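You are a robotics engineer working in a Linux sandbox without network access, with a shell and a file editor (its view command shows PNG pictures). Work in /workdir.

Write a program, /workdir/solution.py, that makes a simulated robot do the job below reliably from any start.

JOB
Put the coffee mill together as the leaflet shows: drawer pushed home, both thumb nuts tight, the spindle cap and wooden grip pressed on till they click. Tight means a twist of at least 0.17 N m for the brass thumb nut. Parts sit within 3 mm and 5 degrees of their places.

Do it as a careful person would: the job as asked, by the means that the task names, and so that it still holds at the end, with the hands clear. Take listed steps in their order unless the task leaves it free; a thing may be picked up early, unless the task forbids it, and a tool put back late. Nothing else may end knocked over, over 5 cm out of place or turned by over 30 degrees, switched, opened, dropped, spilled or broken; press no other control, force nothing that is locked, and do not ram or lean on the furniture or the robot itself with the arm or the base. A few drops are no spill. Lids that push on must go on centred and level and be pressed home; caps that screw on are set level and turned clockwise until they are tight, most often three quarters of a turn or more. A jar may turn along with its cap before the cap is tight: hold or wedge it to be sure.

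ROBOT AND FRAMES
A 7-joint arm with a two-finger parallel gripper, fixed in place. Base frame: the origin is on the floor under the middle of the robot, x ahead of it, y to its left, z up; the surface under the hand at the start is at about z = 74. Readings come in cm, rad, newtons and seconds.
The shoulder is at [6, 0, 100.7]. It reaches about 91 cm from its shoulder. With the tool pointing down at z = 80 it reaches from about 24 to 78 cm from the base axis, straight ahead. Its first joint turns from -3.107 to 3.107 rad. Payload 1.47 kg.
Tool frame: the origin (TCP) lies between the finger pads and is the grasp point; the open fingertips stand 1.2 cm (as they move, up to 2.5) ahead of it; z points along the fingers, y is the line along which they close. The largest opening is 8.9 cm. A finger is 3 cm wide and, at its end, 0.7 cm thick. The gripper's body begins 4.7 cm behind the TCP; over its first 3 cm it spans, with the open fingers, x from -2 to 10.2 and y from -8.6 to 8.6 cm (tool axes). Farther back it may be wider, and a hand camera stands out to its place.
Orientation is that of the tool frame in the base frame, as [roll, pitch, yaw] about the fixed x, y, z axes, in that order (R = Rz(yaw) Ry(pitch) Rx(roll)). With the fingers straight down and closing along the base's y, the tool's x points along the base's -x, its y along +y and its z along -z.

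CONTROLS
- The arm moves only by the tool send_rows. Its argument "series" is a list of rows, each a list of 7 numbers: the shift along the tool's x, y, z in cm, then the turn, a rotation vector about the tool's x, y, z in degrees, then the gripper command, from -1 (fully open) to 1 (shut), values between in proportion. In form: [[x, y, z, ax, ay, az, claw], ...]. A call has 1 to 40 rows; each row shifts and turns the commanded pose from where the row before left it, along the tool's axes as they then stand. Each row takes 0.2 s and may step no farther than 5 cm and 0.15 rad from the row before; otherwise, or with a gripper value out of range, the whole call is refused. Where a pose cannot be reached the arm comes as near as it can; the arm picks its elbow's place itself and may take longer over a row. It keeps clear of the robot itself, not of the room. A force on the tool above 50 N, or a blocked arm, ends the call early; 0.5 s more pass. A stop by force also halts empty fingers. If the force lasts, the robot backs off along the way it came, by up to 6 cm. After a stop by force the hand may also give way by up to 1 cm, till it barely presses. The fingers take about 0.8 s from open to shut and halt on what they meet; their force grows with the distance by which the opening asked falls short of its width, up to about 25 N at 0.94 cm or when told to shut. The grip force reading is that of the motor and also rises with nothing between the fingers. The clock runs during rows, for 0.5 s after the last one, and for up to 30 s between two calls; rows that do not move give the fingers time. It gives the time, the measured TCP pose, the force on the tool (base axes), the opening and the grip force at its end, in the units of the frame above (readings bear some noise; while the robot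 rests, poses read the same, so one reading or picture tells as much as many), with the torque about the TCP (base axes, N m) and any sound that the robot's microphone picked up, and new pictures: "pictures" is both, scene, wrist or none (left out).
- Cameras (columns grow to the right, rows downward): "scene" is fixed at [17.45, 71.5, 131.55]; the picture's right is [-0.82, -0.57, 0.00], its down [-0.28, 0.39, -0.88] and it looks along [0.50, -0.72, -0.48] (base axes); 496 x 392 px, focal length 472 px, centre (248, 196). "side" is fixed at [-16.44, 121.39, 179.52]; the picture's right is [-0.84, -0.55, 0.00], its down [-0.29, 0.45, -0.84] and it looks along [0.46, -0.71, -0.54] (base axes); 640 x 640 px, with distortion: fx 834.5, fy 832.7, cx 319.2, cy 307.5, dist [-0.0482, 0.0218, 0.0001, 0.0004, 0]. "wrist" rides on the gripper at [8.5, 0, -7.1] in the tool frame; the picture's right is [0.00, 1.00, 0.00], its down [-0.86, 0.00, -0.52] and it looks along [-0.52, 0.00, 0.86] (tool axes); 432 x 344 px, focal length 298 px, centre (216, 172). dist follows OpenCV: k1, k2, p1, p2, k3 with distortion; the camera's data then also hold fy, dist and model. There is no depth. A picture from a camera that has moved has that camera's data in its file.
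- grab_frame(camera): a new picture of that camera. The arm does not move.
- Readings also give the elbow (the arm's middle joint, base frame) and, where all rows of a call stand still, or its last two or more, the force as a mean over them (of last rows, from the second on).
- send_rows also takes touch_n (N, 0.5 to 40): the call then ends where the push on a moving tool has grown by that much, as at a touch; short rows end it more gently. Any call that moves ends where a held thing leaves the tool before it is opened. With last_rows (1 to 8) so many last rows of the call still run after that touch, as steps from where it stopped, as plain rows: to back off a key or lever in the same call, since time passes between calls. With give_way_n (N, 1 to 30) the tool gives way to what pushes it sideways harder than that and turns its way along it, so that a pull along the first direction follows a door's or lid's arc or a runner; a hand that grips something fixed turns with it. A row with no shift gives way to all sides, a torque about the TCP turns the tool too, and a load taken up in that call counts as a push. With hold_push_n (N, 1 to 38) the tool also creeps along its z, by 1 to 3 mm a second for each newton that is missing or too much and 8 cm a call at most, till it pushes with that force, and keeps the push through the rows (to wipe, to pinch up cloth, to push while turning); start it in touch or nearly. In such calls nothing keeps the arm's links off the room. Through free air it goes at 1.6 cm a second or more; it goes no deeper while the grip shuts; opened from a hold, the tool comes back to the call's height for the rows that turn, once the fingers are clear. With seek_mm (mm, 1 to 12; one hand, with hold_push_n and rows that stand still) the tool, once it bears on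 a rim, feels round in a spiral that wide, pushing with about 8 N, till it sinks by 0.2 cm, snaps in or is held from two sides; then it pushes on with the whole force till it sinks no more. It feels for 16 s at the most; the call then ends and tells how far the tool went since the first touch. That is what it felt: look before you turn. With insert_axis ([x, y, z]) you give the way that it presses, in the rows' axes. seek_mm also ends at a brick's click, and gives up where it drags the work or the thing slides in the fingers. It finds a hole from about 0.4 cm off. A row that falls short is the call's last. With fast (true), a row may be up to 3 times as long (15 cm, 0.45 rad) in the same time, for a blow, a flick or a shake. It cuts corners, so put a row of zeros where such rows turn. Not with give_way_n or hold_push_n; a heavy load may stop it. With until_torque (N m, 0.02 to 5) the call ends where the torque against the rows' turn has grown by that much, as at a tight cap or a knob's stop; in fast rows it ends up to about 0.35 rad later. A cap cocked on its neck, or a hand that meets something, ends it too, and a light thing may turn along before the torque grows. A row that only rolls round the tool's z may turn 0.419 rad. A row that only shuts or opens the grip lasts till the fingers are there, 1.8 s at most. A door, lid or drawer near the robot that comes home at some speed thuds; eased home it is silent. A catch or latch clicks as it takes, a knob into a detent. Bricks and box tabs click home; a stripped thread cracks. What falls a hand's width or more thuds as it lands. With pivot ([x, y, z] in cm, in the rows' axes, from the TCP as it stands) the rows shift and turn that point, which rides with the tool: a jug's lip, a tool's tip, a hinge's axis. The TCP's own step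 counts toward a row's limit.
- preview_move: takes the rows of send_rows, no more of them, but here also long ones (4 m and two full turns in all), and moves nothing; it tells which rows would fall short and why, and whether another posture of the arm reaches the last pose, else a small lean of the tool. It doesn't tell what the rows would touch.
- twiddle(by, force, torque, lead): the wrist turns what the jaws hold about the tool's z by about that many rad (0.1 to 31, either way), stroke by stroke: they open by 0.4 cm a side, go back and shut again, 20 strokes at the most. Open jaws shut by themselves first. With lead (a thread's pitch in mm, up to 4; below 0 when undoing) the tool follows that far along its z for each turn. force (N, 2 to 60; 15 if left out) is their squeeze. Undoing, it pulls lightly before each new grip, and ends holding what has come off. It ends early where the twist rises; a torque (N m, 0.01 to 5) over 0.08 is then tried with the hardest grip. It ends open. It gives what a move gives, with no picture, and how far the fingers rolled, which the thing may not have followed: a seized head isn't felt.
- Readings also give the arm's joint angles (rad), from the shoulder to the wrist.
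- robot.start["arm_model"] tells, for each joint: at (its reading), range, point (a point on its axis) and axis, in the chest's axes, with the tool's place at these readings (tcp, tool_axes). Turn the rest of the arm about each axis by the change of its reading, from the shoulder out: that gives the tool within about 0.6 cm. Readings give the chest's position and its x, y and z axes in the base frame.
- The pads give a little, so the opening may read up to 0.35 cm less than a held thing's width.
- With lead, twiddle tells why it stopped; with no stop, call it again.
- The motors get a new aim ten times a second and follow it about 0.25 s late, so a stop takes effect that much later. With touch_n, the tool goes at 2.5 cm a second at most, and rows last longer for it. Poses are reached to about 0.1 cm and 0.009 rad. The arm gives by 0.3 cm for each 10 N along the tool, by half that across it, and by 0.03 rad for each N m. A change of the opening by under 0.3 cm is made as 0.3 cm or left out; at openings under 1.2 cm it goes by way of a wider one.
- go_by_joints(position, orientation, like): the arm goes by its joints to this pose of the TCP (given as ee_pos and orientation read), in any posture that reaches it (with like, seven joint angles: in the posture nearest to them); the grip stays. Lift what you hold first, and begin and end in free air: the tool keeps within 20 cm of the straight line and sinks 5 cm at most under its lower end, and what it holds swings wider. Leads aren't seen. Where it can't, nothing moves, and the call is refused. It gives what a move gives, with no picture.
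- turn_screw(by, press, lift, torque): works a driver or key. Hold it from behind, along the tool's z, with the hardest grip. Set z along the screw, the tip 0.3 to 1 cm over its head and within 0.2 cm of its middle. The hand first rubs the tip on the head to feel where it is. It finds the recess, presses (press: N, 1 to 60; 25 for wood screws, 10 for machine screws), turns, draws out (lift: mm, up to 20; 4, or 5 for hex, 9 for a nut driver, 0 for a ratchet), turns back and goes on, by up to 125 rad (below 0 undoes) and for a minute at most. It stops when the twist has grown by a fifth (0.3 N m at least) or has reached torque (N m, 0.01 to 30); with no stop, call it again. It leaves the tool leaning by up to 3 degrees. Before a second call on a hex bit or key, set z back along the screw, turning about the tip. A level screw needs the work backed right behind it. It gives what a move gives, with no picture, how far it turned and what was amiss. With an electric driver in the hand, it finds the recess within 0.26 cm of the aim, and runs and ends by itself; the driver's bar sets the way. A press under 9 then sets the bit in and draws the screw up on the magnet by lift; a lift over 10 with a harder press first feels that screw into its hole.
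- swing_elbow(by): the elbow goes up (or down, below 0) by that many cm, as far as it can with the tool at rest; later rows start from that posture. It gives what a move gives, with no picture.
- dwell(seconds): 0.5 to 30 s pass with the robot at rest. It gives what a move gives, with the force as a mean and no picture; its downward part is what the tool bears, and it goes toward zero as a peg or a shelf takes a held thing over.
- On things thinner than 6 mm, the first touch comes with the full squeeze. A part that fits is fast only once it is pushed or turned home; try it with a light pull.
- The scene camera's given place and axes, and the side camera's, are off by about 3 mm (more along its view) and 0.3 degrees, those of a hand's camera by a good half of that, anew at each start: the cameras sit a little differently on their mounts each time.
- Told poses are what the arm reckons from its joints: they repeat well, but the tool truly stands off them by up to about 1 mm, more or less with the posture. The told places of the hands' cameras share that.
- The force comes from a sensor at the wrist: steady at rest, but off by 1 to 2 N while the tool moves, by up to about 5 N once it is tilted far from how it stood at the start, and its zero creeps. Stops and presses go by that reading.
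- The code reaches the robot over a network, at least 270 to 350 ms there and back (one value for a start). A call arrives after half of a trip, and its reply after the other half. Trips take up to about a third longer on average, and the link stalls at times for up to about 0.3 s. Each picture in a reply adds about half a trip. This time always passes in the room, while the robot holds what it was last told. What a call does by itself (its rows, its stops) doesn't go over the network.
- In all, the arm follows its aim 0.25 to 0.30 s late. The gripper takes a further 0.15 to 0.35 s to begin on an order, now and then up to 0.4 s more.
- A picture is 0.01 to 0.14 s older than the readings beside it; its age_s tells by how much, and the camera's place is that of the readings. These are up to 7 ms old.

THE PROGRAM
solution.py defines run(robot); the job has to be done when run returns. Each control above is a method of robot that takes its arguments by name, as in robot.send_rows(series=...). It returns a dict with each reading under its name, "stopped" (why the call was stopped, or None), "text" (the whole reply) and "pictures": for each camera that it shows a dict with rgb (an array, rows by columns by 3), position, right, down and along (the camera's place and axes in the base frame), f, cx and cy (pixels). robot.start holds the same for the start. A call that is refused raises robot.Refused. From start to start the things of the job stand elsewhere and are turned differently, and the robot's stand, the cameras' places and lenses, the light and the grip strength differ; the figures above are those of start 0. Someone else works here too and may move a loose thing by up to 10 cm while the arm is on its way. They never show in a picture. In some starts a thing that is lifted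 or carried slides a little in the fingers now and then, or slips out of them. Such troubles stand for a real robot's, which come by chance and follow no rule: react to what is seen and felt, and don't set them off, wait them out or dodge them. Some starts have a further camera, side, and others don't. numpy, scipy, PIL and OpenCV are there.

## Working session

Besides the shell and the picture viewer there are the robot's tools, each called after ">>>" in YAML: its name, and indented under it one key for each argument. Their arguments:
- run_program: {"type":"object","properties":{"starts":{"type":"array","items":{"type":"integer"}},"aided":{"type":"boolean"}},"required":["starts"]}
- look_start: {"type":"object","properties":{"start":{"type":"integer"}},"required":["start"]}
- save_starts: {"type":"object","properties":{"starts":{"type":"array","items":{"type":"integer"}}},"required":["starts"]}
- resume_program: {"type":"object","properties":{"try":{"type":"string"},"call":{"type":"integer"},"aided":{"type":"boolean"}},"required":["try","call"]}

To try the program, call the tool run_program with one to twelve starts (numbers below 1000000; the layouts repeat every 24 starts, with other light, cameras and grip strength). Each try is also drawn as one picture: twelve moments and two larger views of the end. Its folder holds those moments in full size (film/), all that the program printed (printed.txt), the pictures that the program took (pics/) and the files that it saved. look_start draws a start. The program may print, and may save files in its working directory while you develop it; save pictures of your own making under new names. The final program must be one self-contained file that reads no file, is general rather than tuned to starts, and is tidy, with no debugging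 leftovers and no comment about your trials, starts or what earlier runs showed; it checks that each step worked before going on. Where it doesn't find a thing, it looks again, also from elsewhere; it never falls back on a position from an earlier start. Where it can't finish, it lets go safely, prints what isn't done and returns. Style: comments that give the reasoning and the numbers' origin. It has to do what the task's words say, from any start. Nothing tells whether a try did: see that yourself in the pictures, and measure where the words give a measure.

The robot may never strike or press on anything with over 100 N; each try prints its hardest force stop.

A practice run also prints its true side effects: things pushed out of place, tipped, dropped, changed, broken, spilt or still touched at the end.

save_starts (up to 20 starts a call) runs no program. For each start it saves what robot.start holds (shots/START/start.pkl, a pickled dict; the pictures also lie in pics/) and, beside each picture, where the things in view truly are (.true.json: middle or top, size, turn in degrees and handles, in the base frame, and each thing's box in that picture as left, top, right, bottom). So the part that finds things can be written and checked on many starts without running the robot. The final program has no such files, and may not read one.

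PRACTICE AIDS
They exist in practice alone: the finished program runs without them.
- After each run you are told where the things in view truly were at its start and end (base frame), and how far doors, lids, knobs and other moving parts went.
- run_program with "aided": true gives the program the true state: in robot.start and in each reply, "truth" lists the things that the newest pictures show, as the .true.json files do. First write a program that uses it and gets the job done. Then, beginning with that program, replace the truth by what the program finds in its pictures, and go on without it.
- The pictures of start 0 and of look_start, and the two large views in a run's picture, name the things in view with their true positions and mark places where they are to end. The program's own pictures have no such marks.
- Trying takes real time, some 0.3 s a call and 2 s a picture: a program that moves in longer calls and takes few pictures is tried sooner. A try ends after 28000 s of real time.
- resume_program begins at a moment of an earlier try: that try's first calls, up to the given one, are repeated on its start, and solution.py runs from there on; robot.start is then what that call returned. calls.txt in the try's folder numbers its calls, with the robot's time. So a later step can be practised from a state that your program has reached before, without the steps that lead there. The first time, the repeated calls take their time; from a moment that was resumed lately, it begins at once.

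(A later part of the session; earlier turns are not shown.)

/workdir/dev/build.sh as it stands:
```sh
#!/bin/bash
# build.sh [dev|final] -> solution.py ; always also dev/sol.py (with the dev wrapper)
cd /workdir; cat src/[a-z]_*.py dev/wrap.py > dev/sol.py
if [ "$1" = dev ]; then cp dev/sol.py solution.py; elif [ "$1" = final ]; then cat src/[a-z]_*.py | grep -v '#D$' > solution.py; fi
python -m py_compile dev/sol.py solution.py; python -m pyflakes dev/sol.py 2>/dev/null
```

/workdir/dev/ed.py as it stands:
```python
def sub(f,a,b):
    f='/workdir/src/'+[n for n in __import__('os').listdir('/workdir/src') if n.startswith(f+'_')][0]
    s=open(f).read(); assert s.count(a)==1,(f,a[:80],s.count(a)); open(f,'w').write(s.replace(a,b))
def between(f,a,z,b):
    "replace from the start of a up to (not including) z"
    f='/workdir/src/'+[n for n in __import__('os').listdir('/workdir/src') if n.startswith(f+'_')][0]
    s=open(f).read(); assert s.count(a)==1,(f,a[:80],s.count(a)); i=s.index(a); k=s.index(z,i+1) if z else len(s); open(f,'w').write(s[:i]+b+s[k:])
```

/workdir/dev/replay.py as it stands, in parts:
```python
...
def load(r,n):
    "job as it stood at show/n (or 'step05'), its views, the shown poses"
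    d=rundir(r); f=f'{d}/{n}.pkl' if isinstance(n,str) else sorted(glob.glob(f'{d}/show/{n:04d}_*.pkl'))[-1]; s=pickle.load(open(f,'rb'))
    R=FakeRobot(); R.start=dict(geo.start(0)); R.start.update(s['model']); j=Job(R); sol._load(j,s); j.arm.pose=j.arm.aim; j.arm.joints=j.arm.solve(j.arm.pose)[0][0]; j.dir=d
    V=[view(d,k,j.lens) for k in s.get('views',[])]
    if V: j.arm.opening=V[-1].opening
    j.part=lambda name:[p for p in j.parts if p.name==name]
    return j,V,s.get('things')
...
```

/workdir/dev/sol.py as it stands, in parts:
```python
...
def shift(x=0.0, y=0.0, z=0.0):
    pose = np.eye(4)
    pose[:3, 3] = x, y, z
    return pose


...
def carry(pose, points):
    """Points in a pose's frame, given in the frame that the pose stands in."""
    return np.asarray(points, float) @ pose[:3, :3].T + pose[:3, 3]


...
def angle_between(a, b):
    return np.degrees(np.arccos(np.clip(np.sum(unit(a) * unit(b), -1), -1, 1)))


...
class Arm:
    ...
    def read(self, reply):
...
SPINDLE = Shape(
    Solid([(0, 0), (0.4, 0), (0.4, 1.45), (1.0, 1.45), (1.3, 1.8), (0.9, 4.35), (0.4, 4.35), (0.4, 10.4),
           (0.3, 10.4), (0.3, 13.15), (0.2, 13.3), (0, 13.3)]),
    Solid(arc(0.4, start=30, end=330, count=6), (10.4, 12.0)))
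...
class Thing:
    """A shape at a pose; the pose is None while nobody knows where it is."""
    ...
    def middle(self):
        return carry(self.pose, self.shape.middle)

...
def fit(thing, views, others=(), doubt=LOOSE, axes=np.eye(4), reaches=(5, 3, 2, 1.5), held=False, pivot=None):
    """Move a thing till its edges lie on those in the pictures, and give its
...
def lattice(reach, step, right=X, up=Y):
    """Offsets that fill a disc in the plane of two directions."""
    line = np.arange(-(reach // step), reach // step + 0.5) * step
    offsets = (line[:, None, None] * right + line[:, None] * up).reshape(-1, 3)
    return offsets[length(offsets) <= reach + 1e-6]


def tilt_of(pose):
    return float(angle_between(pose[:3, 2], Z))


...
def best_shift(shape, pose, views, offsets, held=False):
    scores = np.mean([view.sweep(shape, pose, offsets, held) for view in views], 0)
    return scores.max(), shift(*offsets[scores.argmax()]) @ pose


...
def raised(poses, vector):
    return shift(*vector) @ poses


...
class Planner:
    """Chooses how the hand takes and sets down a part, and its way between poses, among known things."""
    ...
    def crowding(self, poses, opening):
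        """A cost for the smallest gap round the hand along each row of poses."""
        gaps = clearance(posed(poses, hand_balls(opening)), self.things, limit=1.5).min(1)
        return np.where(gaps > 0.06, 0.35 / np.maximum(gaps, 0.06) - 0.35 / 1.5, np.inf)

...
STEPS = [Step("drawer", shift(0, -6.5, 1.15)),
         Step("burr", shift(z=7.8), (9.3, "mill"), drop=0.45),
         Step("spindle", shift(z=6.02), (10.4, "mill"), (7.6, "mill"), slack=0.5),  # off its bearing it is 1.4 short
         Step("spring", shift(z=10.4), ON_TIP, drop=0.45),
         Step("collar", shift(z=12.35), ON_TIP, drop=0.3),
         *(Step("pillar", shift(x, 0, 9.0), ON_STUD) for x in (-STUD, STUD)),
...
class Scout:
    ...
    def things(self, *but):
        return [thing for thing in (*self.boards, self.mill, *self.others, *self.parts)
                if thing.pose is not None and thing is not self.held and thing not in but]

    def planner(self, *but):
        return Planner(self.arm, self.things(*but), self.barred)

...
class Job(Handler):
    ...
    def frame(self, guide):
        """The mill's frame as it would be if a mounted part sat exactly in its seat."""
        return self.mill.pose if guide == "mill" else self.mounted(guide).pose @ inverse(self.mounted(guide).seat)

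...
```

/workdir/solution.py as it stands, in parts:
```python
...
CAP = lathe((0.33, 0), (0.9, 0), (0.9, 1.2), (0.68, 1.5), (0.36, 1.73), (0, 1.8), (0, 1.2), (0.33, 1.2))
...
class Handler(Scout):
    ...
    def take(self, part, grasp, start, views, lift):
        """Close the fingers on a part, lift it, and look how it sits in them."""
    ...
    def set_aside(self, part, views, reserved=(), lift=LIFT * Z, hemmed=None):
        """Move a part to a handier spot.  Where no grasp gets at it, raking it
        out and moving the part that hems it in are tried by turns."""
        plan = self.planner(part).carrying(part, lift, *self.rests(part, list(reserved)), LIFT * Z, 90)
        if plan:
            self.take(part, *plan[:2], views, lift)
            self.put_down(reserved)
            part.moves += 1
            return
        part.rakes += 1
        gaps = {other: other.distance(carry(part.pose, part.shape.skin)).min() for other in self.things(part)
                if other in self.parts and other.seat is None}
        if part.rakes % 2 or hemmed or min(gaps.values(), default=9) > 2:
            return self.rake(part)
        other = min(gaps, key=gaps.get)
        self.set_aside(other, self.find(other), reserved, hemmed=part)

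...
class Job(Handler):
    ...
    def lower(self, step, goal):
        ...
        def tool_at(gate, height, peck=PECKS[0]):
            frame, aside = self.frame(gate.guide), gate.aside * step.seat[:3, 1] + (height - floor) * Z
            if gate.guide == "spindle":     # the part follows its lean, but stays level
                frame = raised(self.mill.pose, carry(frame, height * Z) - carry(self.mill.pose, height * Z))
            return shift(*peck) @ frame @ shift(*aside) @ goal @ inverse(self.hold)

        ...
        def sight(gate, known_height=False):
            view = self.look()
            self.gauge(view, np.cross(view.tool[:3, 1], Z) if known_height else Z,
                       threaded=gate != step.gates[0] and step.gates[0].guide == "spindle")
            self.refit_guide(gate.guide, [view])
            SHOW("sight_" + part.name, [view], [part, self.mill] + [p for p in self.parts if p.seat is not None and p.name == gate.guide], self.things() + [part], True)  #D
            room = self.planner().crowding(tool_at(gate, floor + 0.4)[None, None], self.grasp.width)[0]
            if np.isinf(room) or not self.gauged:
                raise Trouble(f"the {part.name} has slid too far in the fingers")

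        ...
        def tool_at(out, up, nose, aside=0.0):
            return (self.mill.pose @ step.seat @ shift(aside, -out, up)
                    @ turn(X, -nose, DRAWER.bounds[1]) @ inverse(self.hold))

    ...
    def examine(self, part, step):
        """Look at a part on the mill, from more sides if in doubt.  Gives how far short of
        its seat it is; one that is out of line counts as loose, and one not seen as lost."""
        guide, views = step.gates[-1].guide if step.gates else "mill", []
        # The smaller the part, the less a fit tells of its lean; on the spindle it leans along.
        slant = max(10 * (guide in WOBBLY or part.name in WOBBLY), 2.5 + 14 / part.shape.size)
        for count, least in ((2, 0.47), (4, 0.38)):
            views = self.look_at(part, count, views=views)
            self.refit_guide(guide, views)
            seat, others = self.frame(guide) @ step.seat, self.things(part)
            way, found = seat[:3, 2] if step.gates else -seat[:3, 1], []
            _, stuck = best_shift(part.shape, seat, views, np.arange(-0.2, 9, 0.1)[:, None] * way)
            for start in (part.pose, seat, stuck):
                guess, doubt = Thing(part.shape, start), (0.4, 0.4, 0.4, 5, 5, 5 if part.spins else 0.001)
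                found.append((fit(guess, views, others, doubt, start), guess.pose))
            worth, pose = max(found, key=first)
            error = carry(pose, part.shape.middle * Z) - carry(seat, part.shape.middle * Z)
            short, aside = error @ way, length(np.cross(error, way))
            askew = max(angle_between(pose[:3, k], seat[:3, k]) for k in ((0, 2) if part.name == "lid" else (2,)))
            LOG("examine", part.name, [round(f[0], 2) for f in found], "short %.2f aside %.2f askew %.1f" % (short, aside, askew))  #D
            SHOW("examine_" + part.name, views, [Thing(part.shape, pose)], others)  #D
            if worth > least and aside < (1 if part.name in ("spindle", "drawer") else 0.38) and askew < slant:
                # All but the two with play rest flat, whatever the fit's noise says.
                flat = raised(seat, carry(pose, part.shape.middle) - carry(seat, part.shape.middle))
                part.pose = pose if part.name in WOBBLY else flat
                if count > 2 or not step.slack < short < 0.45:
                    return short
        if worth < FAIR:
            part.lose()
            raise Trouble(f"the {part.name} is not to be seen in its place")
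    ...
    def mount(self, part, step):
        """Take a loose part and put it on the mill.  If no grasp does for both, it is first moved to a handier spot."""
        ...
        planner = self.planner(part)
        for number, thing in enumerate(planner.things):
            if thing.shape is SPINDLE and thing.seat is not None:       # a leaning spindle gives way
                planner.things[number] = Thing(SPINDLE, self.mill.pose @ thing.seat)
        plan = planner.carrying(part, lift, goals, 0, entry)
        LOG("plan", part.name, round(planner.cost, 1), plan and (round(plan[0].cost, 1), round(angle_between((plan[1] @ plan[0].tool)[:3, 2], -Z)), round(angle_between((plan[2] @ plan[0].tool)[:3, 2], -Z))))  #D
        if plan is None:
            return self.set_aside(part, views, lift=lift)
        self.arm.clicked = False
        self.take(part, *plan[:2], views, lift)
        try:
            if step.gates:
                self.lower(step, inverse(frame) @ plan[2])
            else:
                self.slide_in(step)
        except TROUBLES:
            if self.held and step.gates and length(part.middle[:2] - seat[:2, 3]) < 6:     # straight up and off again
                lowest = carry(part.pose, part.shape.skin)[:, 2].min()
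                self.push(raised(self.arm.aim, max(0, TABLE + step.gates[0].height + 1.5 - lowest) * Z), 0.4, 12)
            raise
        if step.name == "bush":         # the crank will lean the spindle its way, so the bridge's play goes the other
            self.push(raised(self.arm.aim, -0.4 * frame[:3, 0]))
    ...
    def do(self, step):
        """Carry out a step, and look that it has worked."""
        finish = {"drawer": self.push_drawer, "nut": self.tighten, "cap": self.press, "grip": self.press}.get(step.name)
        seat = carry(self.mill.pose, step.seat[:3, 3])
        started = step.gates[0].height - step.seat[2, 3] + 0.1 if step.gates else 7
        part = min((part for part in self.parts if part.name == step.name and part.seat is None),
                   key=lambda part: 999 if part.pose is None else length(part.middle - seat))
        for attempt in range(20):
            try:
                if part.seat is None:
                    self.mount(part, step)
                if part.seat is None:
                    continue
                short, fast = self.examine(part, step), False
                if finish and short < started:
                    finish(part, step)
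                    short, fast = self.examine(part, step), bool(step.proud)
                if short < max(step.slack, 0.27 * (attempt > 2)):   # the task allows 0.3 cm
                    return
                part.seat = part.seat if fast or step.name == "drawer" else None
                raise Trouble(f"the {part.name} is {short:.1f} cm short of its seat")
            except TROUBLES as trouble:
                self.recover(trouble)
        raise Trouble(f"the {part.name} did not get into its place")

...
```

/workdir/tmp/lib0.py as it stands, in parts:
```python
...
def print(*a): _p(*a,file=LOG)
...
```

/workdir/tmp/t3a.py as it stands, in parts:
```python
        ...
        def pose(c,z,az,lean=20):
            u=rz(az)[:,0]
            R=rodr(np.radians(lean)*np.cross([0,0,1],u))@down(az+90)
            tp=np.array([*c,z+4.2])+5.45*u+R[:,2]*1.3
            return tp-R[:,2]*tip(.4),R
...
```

View /workdir/tmp/a.png

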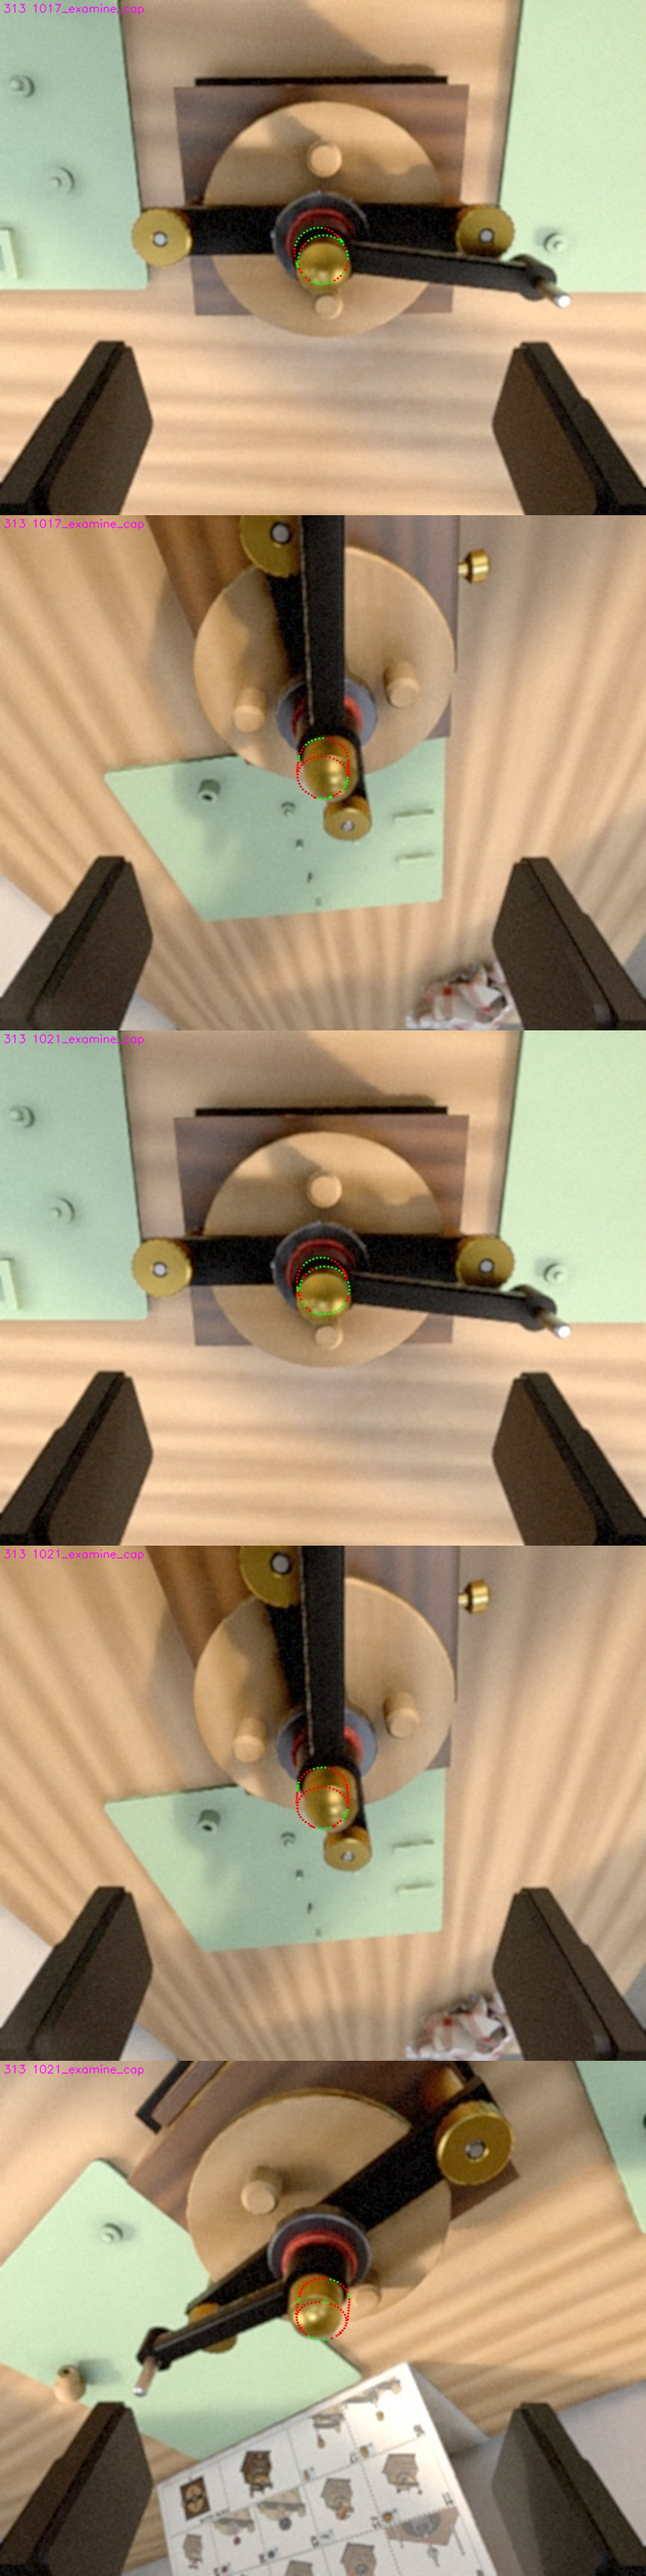

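```bash
cd /workdir; export OMP_NUM_THREADS=1 OPENBLAS_NUM_THREADS=1; cat > tmp/snaps.py <<'E'
import glob,re,collections
c=collections.Counter()
for f in sorted(glob.glob('runs/0[3-5]*/log.txt')):
    step=None; L=open(f).read().splitlines()
    for i,l in enumerate(L):
        m=re.search(r'===== (\w+)',l)
        if m: step=m.group(1)
        if 'heard' in l:
            s=re.search(r"heard: ([^']*)",l).group(1)
            nxt=L[i+1].split()[2] if i+1<len(L) and len(L[i+1].split())>2 else ''
            if 'snap' in s or 'pop' in s or 'click' in s: c[step,s,nxt]+=1
            else: c['*',s,'']+=1
for k,v in sorted(c.items(),key=str): print(v,k)
E
python tmp/snaps.py
cat > tmp/t60.py <<'E'
import sys; sys.path.insert(0,'/workdir/dev')
from replay import *
for n in (1002,1017,1021):
    j,V,T=load('055_start313',n); part=j.part('cap')[0]; step=[s for s in STEPS if s.name=='cap'][0]
    seat=j.frame('spindle')@step.seat; others=j.things(part)
    _,b=best_shift(part.shape,seat,V,lattice(0.8,0.08)); g=Thing(part.shape,b)
    w=fit(g,V,others,(0.4,0.4,0.4,5,5,0.001),b)
    print(n,round(w,2),carry(g.pose,part.shape.middle)-carry(seat,part.shape.middle),angle_between(g.pose[:3,2],seat[:3,2]))
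E
python tmp/t60.py
```

```text
62 ('*', 'thud', '')
10 ('*', 'thud, thud', '')
1 ('*', 'thud, thud, thud', '')
1 ('*', 'thud, thud, thud, thud', '')
6 ('cap', 'snap', 'glide')
93 ('cap', 'snap', 'press')
2 ('grip', 'pop', '!')
6 ('grip', 'snap', 'glide')
82 ('grip', 'snap', 'press')
1 ('grip', 'snap, pop', 'press')
1002 0.62 [-0.03 -0.04  0.08] 5.170931186467597
1017 0.59 [-0.34 -0.08 -0.05] 4.6531118531369495
1021 0.64 [-0.36 -0.09 -0.05] 3.1615458134601315
peak MB 110
```

```bash
cd /workdir; grep -l "has not clicked" runs/0[3-5]*/log.txt runs/0[3-5]*/printed.txt 2>/dev/null | xargs grep -c "has not clicked"; echo; cat runs/04[4-9]*/printed.txt runs/05*/printed.txt | grep "Trying again" | sed 's/[0-9.]\+/N/g' | sort | uniq -c | sort -rn | head -40; grep -n "TROUBLE" runs/055_start316/log.txt runs/055_start322/log.txt
```

```text
runs/055_start313/log.txt:14
runs/055_start313/printed.txt:14

     21 Trying again: the nut slipped out of the fingers
     20 Trying again: the fingers can't get at the drawer
     18 Trying again: the fingers can't get at the spring
     18 Trying again: the bush is nowhere to be seen
     15 Trying again: the fingers can't get at the pillar
     15 Trying again: the fingers can't get at the bush
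     14 Trying again: the cap has not clicked
     13 Trying again: the pillar slipped out of the fingers
     13 Trying again: the nut has not come tight
     11 Trying again: the fingers closed to N cm on the nut, not to N
     11 Trying again: the fingers can't get at the nut
     11 Trying again: the drawer slipped out of the fingers
     11 Trying again: the burr slipped out of the fingers
     10 Trying again: the washer is nowhere to be seen
     10 Trying again: the fingers can't get at the lid
     10 Trying again: the bush slipped out of the fingers
      9 Trying again: the spring slipped out of the fingers
      9 Trying again: the spindle slipped out of the fingers
      9 Trying again: the lid slipped out of the fingers
      9 Trying again: the bridge slipped out of the fingers
      8 Trying again: the washer slipped out of the fingers
      7 Trying again: the cap slipped out of the fingers
      6 Trying again: the grip slipped out of the fingers
      6 Trying again: the fingers closed to N cm on the bush, not to N
      5 Trying again: the hopper slipped out of the fingers
      4 Trying again: the wheel slipped out of the fingers
      4 Trying again: the nut is nowhere to be seen
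      4 Trying again: the fingers closed to N cm on the lid, not to N
      4 Trying again: the crank slipped out of the fingers
      4 Trying again: the collar slipped out of the fingers
      4 Trying again: the cap is caught on something
      4 Trying again: the bush has slid too far in the fingers
      4 Trying again: the bridge does not go into its place
      3 Trying again: the fingers met something on their way to the bridge
      2 Trying again: the spring has slid too far in the fingers
      2 Trying again: the pillar is nowhere to be seen
      2 Trying again: the nut is no longer where it was seen
      2 Trying again: the fingers closed to N cm on the spring, not to N
      2 Trying again: the fingers closed to N cm on the pillar, not to N
      2 Trying again: the fingers closed to N cm on the burr, not to N
runs/055_start316/log.txt:453: 797.8 #436 TROUBLE the bridge has slid too far in the fingers
runs/055_start316/log.txt:486: 872.0 #480 TROUBLE the fingers met something on their way to the bridge
runs/055_start322/log.txt:382: 704.1 #372 TROUBLE the mill is not where it was
runs/055_start322/log.txt:625:1111.0 #591 TROUBLE the fingers closed to 0.0 cm on the nut, not to 2.4
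```

```bash
cd /workdir; sed -n 432,490p runs/055_start316/log.txt | grep -v glide | cut -c1-200; echo ------; sed -n 366,400p runs/055_start322/log.txt | grep -v glide | cut -c1-200; echo -----; sed -n 596,650p runs/055_start322/log.txt | grep -v glide | cut -c1-200
```

```text
 778.1 #427 gauge bridge 1098 [0.81, 0.34, 0.65, 0.56, 0.66] [ 0.01 -0.05  0.05] [ 1.17 -0.34  0.1 ] 2.19
 778.1 #427       true iron bridge [51.0, 11.0, 79.0] tilt 0 yaw -90.0 mine-true [-0.04 -0.04  0.08] tilt 0.2
 778.1 #427 route [ 55.35 -15.5   97.94] 2
 784.3 #430 gauge bridge 1094 [0.83, 0.75, 0.76, 0.74, 0.77] [ 0.    0.   -0.02] [ 0.21 -0.17  0.01] 2.19
 784.3 #430       true iron bridge [55.4, -15.3, 95.8] tilt 0 yaw 87.0 mine-true [-0.1  -0.04  0.04] tilt 0.3
 784.3 #430 mill 0.81 moved [-0.04  0.04] -0.0
 784.3 #430       true iron bridge [55.4, -15.3, 95.8] tilt 0 yaw 87.0 mine-true [-0.1  -0.04  0.04] tilt 0.3
 784.3 #430       true mill spindle [55.8, -15.7, 86.7] tilt 4 yaw -103.0 mine-true [-0.02  0.04 -0.04] tilt 3.8
 790.2 #432 gate 19.3 0 18.46 [ 0.2  0.  -2.2] [-0.04  0.02]
 794.0 #434 stall? 16.36 16.5 [ 0.   0.2 -2.1]
 794.0 #434 stall? 16.36 16.5 [ 0.   0.2 -2.1]
 794.0 #435 gauge bridge 1053 [0.76] [ 0.  0. -0.] [1.02 0.06 0.07] 2.19
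 794.0 #435       true iron bridge [55.6, -15.5, 90.8] tilt 0 yaw 87.0 mine-true [-0.08  0.01  0.02] tilt 1.2
 794.0 #435 mill 0.59 moved [0.02 0.04] -0.6
 794.0 #435       true iron bridge [55.6, -15.5, 90.8] tilt 0 yaw 87.0 mine-true [-0.08  0.01  0.02] tilt 1.2
 797.8 #436 TROUBLE the bridge has slid too far in the fingers
 797.8 #436 put_down bridge [ 38.   -28.    74.78] 0 0 3.7
 797.8 #436 route [ 38.12 -27.98  80.87] 2
 801.7 #439 gauge bridge 1099 [0.83, 0.75, 0.75, 0.76, 0.77] [-0.   -0.    0.01] [-0.34  0.12 -0.05] 2.19
 801.7 #439       true iron bridge [38.0, -27.9, 78.7] tilt 1 yaw 140.0 mine-true [-0.06 -0.04  0.05] tilt 0.2
 812.2 #444 route [ 59.88 -22.71  95.82] 2
 819.5 #449 route [ 63.4  -13.06  95.82] 1
 822.4 #451 mill 0.61 moved [ 0.   -0.06] 0.7
 822.4 #451 route [ 41.32 -30.86  84.4 ] 2
 827.1 #454 route [ 35.87 -31.81  84.4 ] 1
 830.6 #456 confirm bridge [0.86] [ 38.04 -28.01  74.38] 1
 830.6 #456       true iron bridge [38.1, -28.0, 74.4] tilt 0 yaw 140.0 mine-true [-0.06 -0.01 -0.02] tilt 1.3
 830.6 #456 route [ 57.05 -17.45 100.99] 1
 833.2 #458 route [ 59.12 -13.37 100.39] 1
 836.6 #460 mill 0.7 moved [-0.01  0.03] -0.1
 836.6 #460 guide spindle [0.59 0.59] [-0.31 -0.74 18.97] [ 3.4  -1.53  0.01]
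 836.6 #460 plan bridge 5.2 (1.5, 1, 0)
 841.4 #461 route [ 37.91 -28.16  82.72] 2
 845.9 #465 take bridge 0.86 0.79 True [-0.02 -0.02  0.03]
 845.9 #465       true iron bridge [38.1, -28.0, 74.4] tilt 0 yaw 140.0 mine-true [-0.08 -0.03  0.01] tilt 1.1
 854.5 #469 route [ 42.56 -35.9   97.38] 1
 858.3 #472 route [ 25.36 -32.64  95.01] 1
 861.3 #474 route [ 44.75 -16.37  95.01] 1
 866.0 #476 review grip
 866.0 #476 route [ 48.89 -44.8   83.08] 1
 868.5 #478 route [ 50.4  -44.02  83.18] 1
 872.0 #480 confirm grip [0.25, 0.38, 0.61] [ 51.07 -44.95  76.21] 87
 872.0 #480 TROUBLE the fingers met something on their way to the bridge
 872.0 #480 route [ 63.88 -15.82  95.82] 2
 879.0 #484 route [ 57.27 -23.69  95.82] 1
 881.8 #486 mill 0.55 moved [-0.   -0.04] 0.1
 881.8 #486 route [ 38.76 -32.27  84.34] 1
------
 677.6 #363 route [ 59.87  -2.13 100.8 ] 2
 683.6 #366 gauge hopper 1628 [0.7, 0.24, 0.28, 0.37, 0.64] [ 0.01  0.01 -0.  ] [ 0.39 -0.03 -0.01] 0.68
 683.6 #366       true bean hopper [55.8, -6.2, 97.5] tilt 1 yaw 65.0 mine-true [0.08 0.03 0.11] tilt 0.4
 683.6 #366 mill 0.75 moved [0.   0.02] -0.3
 683.6 #366       true bean hopper [55.8, -6.2, 97.5] tilt 1 yaw 65.0 mine-true [0.08 0.03 0.11] tilt 0.4
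 689.8 #368 gate 19.3 0 18.54 [ 0.  -0.7 -1.3] [-0.    0.04]
 697.0 #370 stall? 11.02 11.0 [ 0.1 -0.7 -1.2]
 697.0 #370 stall? 11.02 11.0 [ 0.1 -0.7 -1.2]
 697.0 #371 gauge hopper 1523 [0.7, 0.29, 0.63, 0.51, 0.64] [-0.   -0.    0.01] [ 0.28 -0.06 -0.07] 0.68
 697.0 #371       true bean hopper [55.7, -6.1, 87.1] tilt 0 yaw 65.0 mine-true [0.08 0.1  0.08] tilt 0.3
 697.0 #371 mill 0.41 moved [0.01 0.04] 0.2
 704.1 #372 TROUBLE the mill is not where it was
 704.1 #372 put_down hopper [ 38.   -18.    76.09] 0 0 0.9
 704.1 #372 route [ 38.11 -12.28  83.24] 2
 709.4 #376 gauge hopper 1638 [0.7, 0.23, 0.36, 0.63, 0.64] [-0.   -0.   -0.01] [0.08 0.03 0.1 ] 0.68
 709.4 #376       true bean hopper [37.9, -18.0, 80.1] tilt 0 yaw 109.0 mine-true [0.11 0.09 0.  ] tilt 0.2
 721.1 #382 route [56.34 -6.41 98.02] 2
 726.3 #386 route [ 49.44 -11.28  95.9 ] 1
 729.8 #388 mill 0.67 moved [-0.01  0.01] 0.1
 729.8 #388 route [ 37.04 -18.83  85.32] 1
 732.0 #390 route [ 40.44 -20.05  84.85] 1
 735.5 #392 confirm hopper [0.68] [ 37.97 -18.08  76.11] 1
 735.5 #392       true bean hopper [37.9, -18.1, 76.1] tilt 0 yaw 109.0 mine-true [0.07 0.02 0.01] tilt 0.5
 735.5 #392 plan hopper 1.9 (0.0, 19, 19)
 738.2 #393 route [ 32.71 -23.64  85.03] 1
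 740.0 #395 take hopper 0.68 0.66 True [ 0.   -0.   -0.01]
 740.0 #395       true bean hopper [37.9, -18.1, 76.1] tilt 0 yaw 109.0 mine-true [0.07 0.02 0.01] tilt 0.4
-----
1058.8 #560 stroke 6 0 2.36 [ 0.03 -0.01  2.76] [ 0.5 -0.4  2. ] -0.04
1068.8 #565    ! send_rows stopped in row 5: the torque grew by the amount asked; the commanded pose is now the measu [] open 2.36
1068.8 #565 stroke 7 1 2.36 [0.04 0.   2.83] [ 0.  -0.9  1.7] -0.18
1076.2 #570    ! send_rows stopped in row 3: the torque grew by the amount asked; the commanded pose is now the measu [] open 2.36
1076.2 #570 stroke 8 2 2.36 [ 0.07 -0.05  2.87] [ 0.7 -0.8  1.7] -0.32
1080.3 #573 route [55.96  0.49 96.37] 1
1083.6 #576 route [55.44  0.57 96.37] 1
1087.5 #578 mill 0.73 moved [0.05 0.02] 0.1
1087.5 #578 examine nut [0.68, 0.7, 0.7] short 0.01 aside 0.02 askew 3.7
1087.5 #578 ===== nut cpu 77
1087.5 #578 route [53.51 39.53 81.27] 1
1090.1 #580 route [54.27 38.79 81.19] 1
1093.4 #582 way_up nut 3 -193
1093.4 #582 confirm nut [0.75, 0.76, 0.76] [53.79 39.74 74.69] 0
1093.4 #582 plan nut 1.1 (0.4, 0, 0)
1096.2 #583 route [53.79 39.74 82.99] 1
1099.0 #585 take nut 0.72 0.69 True [-0.    0.02 -0.01]
1106.5 #588 grip 0.0 2.4 [-0.02 -0.07 -0.07]
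1111.0 #591 TROUBLE the fingers closed to 0.0 cm on the nut, not to 2.4
1111.0 #591 route [63.61 -6.11 95.9 ] 1
1115.2 #594 route [ 56.99 -14.    95.9 ] 1
1118.0 #596 mill 0.45 moved [-0.04 -0.05] 0.2
1118.0 #596 route [53.56 39.57 81.28] 2
1124.2 #600 route [54.32 38.83 81.2 ] 1
1127.3 #602 way_up nut 120 -10
1127.3 #602 confirm nut [0.08, 0.11, 0.16] [53.42 42.19 75.28] 120
1127.3 #602 route [57.81 32.8  96.33] 1
1129.7 #604 route [52.39 47.68 96.33] 1
1134.2 #606 route [42.41 35.62 94.21] 1
1138.8 #609 route [44.51 47.54 94.21] 1
1141.6 #611 search nut [53.79 39.76 74.68]
1141.6 #611 suspects nut [(0.74, array([61., 40., 75.])), (0.49, array([76., 54., 75.])), (0.43, array([64., 58., 75.])), (0.41, array([80., 42., 74.]))]
1141.6 #611 route [61.54 40.14 81.21] 1
1146.0 #613 route [61.2  40.54 81.21] 1
1150.7 #615 way_up nut 2 -198
1150.7 #615 confirm nut [0.72, 0.72, 0.74] [61.43 40.42 74.65] 0
1150.7 #615 plan nut 1.2 (0.4, 0, 0)
1153.7 #616 route [61.43 40.42 82.95] 1
1155.8 #618 take nut 0.71 0.64 True [-0.01 -0.01 -0.01]
1162.9 #621 grip 2.39 2.4 [ 0.04 -0.01  0.07]
1165.1 #623 gauge nut 278 [0.81, 0.7, 0.69, 0.71, 0.7] [-0.02  0.02  0.01] [ 0.    1.33 -0.  ] 2.39
```

```bash
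cd /workdir; export OMP_NUM_THREADS=1 OPENBLAS_NUM_THREADS=1; grep -n "def planner" -A6 src/*.py; grep -n "def things" -A8 src/*.py; grep -n "def crowding" -A24 src/*.py | cut -d- -f3-; grep -n "def refit_mill" -A16 src/*.py | cut -d- -f3-; cat > tmp/t61.py <<'E'
import sys; sys.path.insert(0,'/workdir/dev')
from replay import *
j,V,T=load('055_start316',435); step=[s for s in STEPS if s.name=='bridge'][0]
part=j.part('bridge')[0]; print(j.held is part, part.middle, V[0].tool[:3,3])
tool=raised(V[0].tool,-(16.36-14.1)*Z)
pl=j.planner(part)
print(pl.crowding(tool[None,None],2.2))
for t in pl.things:
    c=Planner(j.arm,[t]).crowding(tool[None,None],2.2)
    if c[0]>0.5: print(getattr(t,'name','?'),c,tilt_of(t.pose))
print(Planner(j.arm,[Thing(SPINDLE,j.mill.pose@shift(z=6.02))]).crowding(tool[None,None],2.2))
E
python tmp/t61.py
```

```text
src/h_scout.py:21:    def planner(self, *but):
src/h_scout.py-22-        return Planner(self.arm, self.things(*but), self.barred)
src/h_scout.py-23-
src/h_scout.py-24-    def look(self):
src/h_scout.py-25-        return View(self.robot.grab_frame(camera="wrist")["pictures"]["wrist"], self.lens, self.arm.opening)
src/h_scout.py-26-
src/h_scout.py-27-    def feel(self):
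src/h_scout.py:17:    def things(self, *but):
src/h_scout.py-18-        return [thing for thing in (*self.boards, self.mill, *self.others, *self.parts)
src/h_scout.py-19-                if thing.pose is not None and thing is not self.held and thing not in but]
src/h_scout.py-20-
src/h_scout.py-21-    def planner(self, *but):
src/h_scout.py-22-        return Planner(self.arm, self.things(*but), self.barred)
src/h_scout.py-23-
src/h_scout.py-24-    def look(self):
src/h_scout.py-25-        return View(self.robot.grab_frame(camera="wrist")["pictures"]["wrist"], self.lens, self.arm.opening)
src/f_plan.py:179:    def crowding(self, poses, opening):
        """A cost for the smallest gap round the hand along each row of poses."""
        gaps = clearance(posed(poses, hand_balls(opening)), self.things, limit=1.5).min(1)
        return np.where(gaps > 0.06, 0.35 / np.maximum(gaps, 0.06) - 0.35 / 1.5, np.inf)

    def stretching(self, poses):
        """A cost for the arm's posture along each row of poses."""
        joints, reached = self.arm.solve(poses)
        reached &= clearance(forearm_balls(self.arm.forward(joints)[1]), self.things, limit=1.1) > 1
        joints = joints.reshape(len(poses), -1, 7)
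        # Straight rows would flip the wrist where its middle joint passes through zero, except in the arm's own plane.
        smooth = (np.abs(joints[..., 5]).min(1) > 0.22) | (np.abs(joints[..., 4]).max(1) < 0.25)
        smooth &= np.ptp(joints, axis=1).max(1) < 1.0
        cost = np.maximum(0, 0.9 - joints[..., 3].min(1)) + np.maximum(0, np.abs(joints[..., 6]).max(1) - 2.7)
        return np.where(reached.reshape(len(poses), -1).all(1) & smooth, 6 * cost, np.inf)

    def cheapest(self, grasp, tools, costs, way, most=np.inf):
        """Of some places where the fingers could take or leave a part, the best: its cost and its number.
        The open hand comes or goes along its axis, and the closed one along `way`."""
        numbers = np.nonzero(costs < most)[0]
        if len(numbers):
            numbers = numbers[np.argsort(rough := costs[numbers] + self.crowding(tools[numbers, None], grasp.opening))]
            numbers = numbers[:min(6, np.sum(rough < most))]
        if not len(numbers):
            return np.inf, None
src/h_scout.py:151:    def refit_mill(self, views, doubt=0.3, reaches=(4, 2.5, 2, 1.5), guess=None):
        mill = Thing(MILL, self.mill.pose if guess is None else guess)
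        worth = fit(mill, views, self.things(self.mill) + [self.held] * bool(self.held),
                    (doubt, doubt, 0.001, 0.001, 0.001, 10 * doubt), reaches=reaches)
        LOG("mill", round(worth, 2), "moved", mill.pose[:2, 3] - self.mill.pose[:2, 3], round(heading(mill.pose[:3, 0]) - heading(self.mill.pose[:3, 0]), 1))  #D
        if worth > FAIR:
            self.place_mill(mill.pose)
        return worth > FAIR

    def search_mill(self, views, reach, swing):
        """Look for the mill within some distance and angle of where it was."""
        offsets = lattice(reach, 0.3)
        _, guess = max((best_shift(MILL, self.mill.pose @ turn(Z, yaw), views, offsets)
                        for yaw in range(-swing, swing + 1, 2)), key=first)
        return self.refit_mill(views, 1.0, (8, 5, 3, 2), guess)

    def check_mill(self):
True [ 55.52 -15.49  90.82] [ 55.56 -15.58  92.91]
[0.47]
[4.02]
peak MB 89
```

```bash
cd /workdir; export OMP_NUM_THREADS=1 OPENBLAS_NUM_THREADS=1; cat > tmp/t61.py <<'E'
import sys; sys.path.insert(0,'/workdir/dev')
from replay import *
j,V,T=load('055_start316',435); step=[s for s in STEPS if s.name=='bridge'][0]
part=j.part('bridge')[0]
tool=raised(V[0].tool,carry(j.mill.pose,[0,0,14.1+part.shape.middle[2]])-part.middle)
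pl=j.planner(part)
print(pl.crowding(tool[None,None],2.2))
for t in pl.things:
    c=Planner(j.arm,[t]).crowding(tool[None,None],2.2)
    if c[0]>0.5: print(getattr(t,'name','?'),c,tilt_of(t.pose))
print(Planner(j.arm,[Thing(SPINDLE,j.mill.pose@shift(z=6.02))]).crowding(tool[None,None],2.2))
E
python tmp/t61.py; sed -n 1,14p src/f_plan.py; grep -n "class Planner" -A12 src/f_plan.py
```

```text
[inf]
spindle [inf] 3.810335929622891
[0.31]
peak MB 89


# ---------------------------------------------------------------- keeping clear

WALL = 98.0                     # the wall behind the table, less a centimetre


@lru_cache(maxsize=64)
def hand_balls(opening):
    """Balls (x, y, z, radius) that fill the hand, in the tool's frame; the sizes are
    the task's, and for the links and the camera's bracket those seen in pictures."""
    tip, half, balls = finger_reach(opening), opening / 2, []
    for side in (1, -1):
        balls += [(x, side * (half + y), tip - 0.1, 0.1) for x in (-1.4, 0, 1.4) for y in (0.1, 0.6)]
161:class Planner:
162-    """Chooses how the hand takes and sets down a part, and its way between poses, among known things."""
163-
164-    def __init__(self, arm, things, barred=()):
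165-        self.arm, self.things, self.barred = arm, things, barred
166-
167-    def awkwardness(self, tools):
168-        """A cost for hand poses: leaning is bad, and so is a wrist turned far from its middle, or a pose like one
169-        that has failed.  The arm's kinematics keep the point 25 cm behind the TCP 21 to 72 cm from the shoulder."""
170-        lean = angle_between(tools[..., :3, 2], -Z)
171-        outward = (tools[..., :3, 3] - self.arm.shoulder) * [1, 1, 0]
172-        level = (tools[..., :3, 0] + tools[..., :3, 2] * tools[..., 2:3, 0]) * [1, 1, 0]
173-        stretch = length(tools[..., :3, 3] - 25 * tools[..., :3, 2] - self.arm.shoulder)
```

```bash
cd /workdir; export OMP_NUM_THREADS=1 OPENBLAS_NUM_THREADS=1; cp -r src src_055; cat > tmp/e70.py <<'E'
import sys; sys.path.insert(0,'/workdir/dev')
from ed import *
sub('j','''            room = self.planner().crowding(tool_at(gate, floor + 0.4)[None, None], self.grasp.width)[0]
''','''            planner = self.planner(*(other for other in self.parts if other.shape is SPINDLE))     # that gives way
            room = planner.crowding(tool_at(gate, floor + 0.4)[None, None], self.grasp.width)[0]
''')
sub('j','''        guide, views = step.gates[-1].guide if step.gates else "mill", []
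''','''        guide, views = step.gates[-1].guide if step.gates else "mill", []
        if self.arm.clicked:    # that tells more than a picture, and the part must not be pulled at again
            part.pose = self.frame(guide) @ step.seat
            return 0.0
''')
sub('j','''            for start in (part.pose, seat, stuck):
''','''            starts = [part.pose, seat, stuck]
            if part.name == "cap":      # it hides the spindle's end, which may have swung aside with it
                starts.append(best_shift(CAP, seat, views, lattice(0.8, 0.08))[1])
            for start in starts:
''')
sub('j','''aside < (1 if part.name in ("spindle", "drawer") else 0.38)''','''aside < (1 if part.name in ("spindle", "drawer", "cap") else 0.38)''')
sub('j','''        self.arm.clicked = False
        self.take(part, *plan[:2], views, lift)
''','''        self.take(part, *plan[:2], views, lift)
''')
sub('j','''        for attempt in range(20):
            try:
                if part.seat is None:
                    self.mount(part, step)
''','''        self.arm.clicked = False
        for attempt in range(20):
            try:
                if part.seat is None:
                    self.mount(part, step)
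''')
E
python tmp/e70.py; bash dev/build.sh final; awk 'length>120' solution.py; grep -n "clicked" solution.py; grep -n "def alike" -A3 solution.py | head -2
```

```text
126:        self.claw, self.clicked = -1.0, False
140:                self.clicked = line.rfind("snap") > line.rfind("pop")   # a push fit pops as it comes off
2411:        if arm.clicked:
2418:            if arm.clicked:
2425:        if not arm.clicked:
2426:            raise Trouble(f"the {part.name} has not clicked")
2432:        if self.arm.clicked:    # that tells more than a picture, and the part must not be pulled at again
2516:        self.arm.clicked = False
858:    def alike(self, pose):
859-        """The poses that can't be told from this one."""
```

```bash
cd /workdir; export OMP_NUM_THREADS=1 OPENBLAS_NUM_THREADS=1; cat > tmp/e71.py <<'E'
import sys; sys.path.insert(0,'/workdir/dev')
from ed import *
sub('j','''            part.pose = self.frame(guide) @ step.seat
            return 0.0
''','''            part.seat, part.pose = step.seat, self.frame(guide) @ step.seat
            return 0.0
''')
sub('j','''                if part.seat is None:
                    self.mount(part, step)
                if part.seat is None:
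                    continue
''','''                if part.seat is None and not self.arm.clicked:
                    self.mount(part, step)
                    if part.seat is None:
                        continue
''')
E
python tmp/e71.py; bash dev/build.sh final; awk 'length>120' solution.py; python tmp/unused.py | grep -v shadows; sed -n 1,50p solution.py; grep -n -i -E "#.*(start [0-9]|run |trial|tried|earlier|debug|todo)|open\(|LOG|SHOW|import " solution.py
```

```text
unused run
press unread {'step'}
[]
undefined in_line {'middle', 'spread', 'sight'}
undefined settle {'things', 'hopes', 'views'}
"""Put the coffee mill together as its leaflet shows.

Every thing of the job has a small solid model.  The wrist camera's sharp edges
are fitted to these models, which tells where a part lies, how it sits in the
fingers and whether it has gone home; the same models keep the hand clear of
the other things.  Lengths are in cm, angles in degrees, joint angles in rad,
and a pose is a 4 x 4 matrix in the robot's base frame.
"""
import itertools
from collections import namedtuple
from contextlib import suppress
from functools import cached_property, lru_cache, reduce

import cv2
import numpy as np
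from scipy import ndimage
from scipy.spatial import cKDTree
from scipy.spatial.transform import Rotation

cv2.setNumThreads(1)

TABLE = 74.0                    # the table's top, from the task
X, Y, Z = np.eye(3)


# ---------------------------------------------------------------- poses

def shift(x=0.0, y=0.0, z=0.0):
    pose = np.eye(4)
    pose[:3, 3] = x, y, z
    return pose


def turn(axis, degrees, about=(0, 0, 0)):
    """A turn round an axis that runs through the point `about`."""
    pose = np.eye(4)
    pose[:3, :3] = cv2.Rodrigues(unit(axis) * np.radians(degrees))[0]
    pose[:3, 3] = about - pose[:3, :3] @ about
    return pose


def nudge(step, about=(0, 0, 0)):
    """Six numbers as a pose: a shift, and a rotation vector (rad) at `about`."""
    pose = np.eye(4)
    pose[:3, :3] = cv2.Rodrigues(np.array(step[3:6], float))[0]
    pose[:3, 3] = step[:3] + about - pose[:3, :3] @ about
    return pose


def inverse(pose):
1:"""Put the coffee mill together as its leaflet shows.
9:import itertools
10:from collections import namedtuple
11:from contextlib import suppress
12:from functools import cached_property, lru_cache, reduce
14:import cv2
15:import numpy as np
16:from scipy import ndimage
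17:from scipy.spatial import cKDTree
18:from scipy.spatial.transform import Rotation
94:# A fit to a picture that shows nothing of use fails inside numpy; that calls for another try as well.
272:    takes up room but shows no edges."""
385:        bevelled = sharp & (buried < 0.45)      # a bevel of 0.5 mm moves the edge that shows inward
397:        """Points inside: whichever way it is seen, their pixels show this shape."""
471:# and two rails.  Green on green shows no edges to speak of.
581:    def shows(self, points):
586:        """The points at a height that pixels show."""
592:        """Colours as the logarithms of red to green, of blue to green and of the
594:        red, green, blue = np.moveaxis(np.log(self.pick(self.rgb, pixels) + 8.0), -1, 0)
603:        now, then = (np.log(cv2.GaussianBlur(np.float32(rgb), (0, 0), 1.5) + 8) for rgb in (self.rgb, warped))
649:        """The numbers of a thing's bits of edge that should show in this picture."""
655:        numbers = numbers[self.framed(self.project(points)[0]) if held else self.shows(points)]
672:        shown = self.open_area[v, u] | held & (v > 0) & (v < self.size[1] - 1)
673:        return np.where(shown, 1 / (1 + (gaps / 0.18) ** 2), 0.25).mean(0)     # an edge 1.8 mm off counts half
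718:    """Which bits of edge show toward an eye: creases with a face
743:            shown = [view.outline(thing, others, held) for view in views]
747:            for view, numbers in zip(views, shown):
760:    """How many pixels of a thing's visible edges the pictures show within about a pixel,
778:    things that stand flat on the table and show from many sides.  The task puts
783:    shown = [(view, number, view.outline(thing, [t for t in others if t is not thing]))
787:        for view, number, numbers in shown:
896:    """For each point of the grid at a height, the share of pictures that show it in
897:    one of these colours, and the number of pictures that show it past the things."""
902:        shown, tints = view.pick(view.area_beside(things), pixels), view.tint(pixels)
903:        seen += shown
904:        right += shown & np.any([within(tints, colour) for colour in colours], 0)
916:    """Most of what the pictures show is the table, whose wood is redder than green and greener than blue."""
919:    tints = np.concatenate([view.tint(view.project(points[view.shows(points)])[0]) for view in views])
979:                  + 30 * ~view.shows(point))[:count]
1001:        seen += view.shows(np.dstack([GRID, np.full(GRID.shape[:2], z)]))
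1013:        points = points[view.shows(points)]
1055:        shown, total = evidence(guess, views, others)
1056:        found.append((shown - total / 2 - 150 * min(abs(standoff(guess, others)), 0.4), guess.pose))
1121:    """Give each of these parts its pose, if the pictures show it.  The clear cases
1256:        # Seen end-on, a part hides the pin that it has to find, and its own lean doesn't show.
1496:    It counts as seated if pictures show it less than `slack` short."""
1748:        edges can pass for a part's, that takes a higher score.  Gives the pictures that show it there, or None."""
1789:        10 cm away, so make sure of each loose one that a look from afar doesn't show in its place."""
1890:        shown, total, kept = refined(start, way, 0.15, swing)
1899:        # Some edge of the room always fits a part of which little shows, so then a slide has to be clearly better.
1900:        found, margin = [(shown / total, kept)], np.interp(total, (500, 1000), (0.12, 0.06))
1902:            shown, own, guess = refined(guess, Z, 0.3, 3)
1903:            found.append((shown / max(own, 0.8 * total) - margin - 0.003 * min(abs(swing), 40), guess))
2193:        """Fit the mill, and the part on it that the next one has to fit, if enough of them shows."""
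2203:        shown = sum(len(view.outline(Thing(end, part.pose), others)) for view in views)
2204:        if shown < 40:
2209:        if guide == "spindle" and shown > 65:
```

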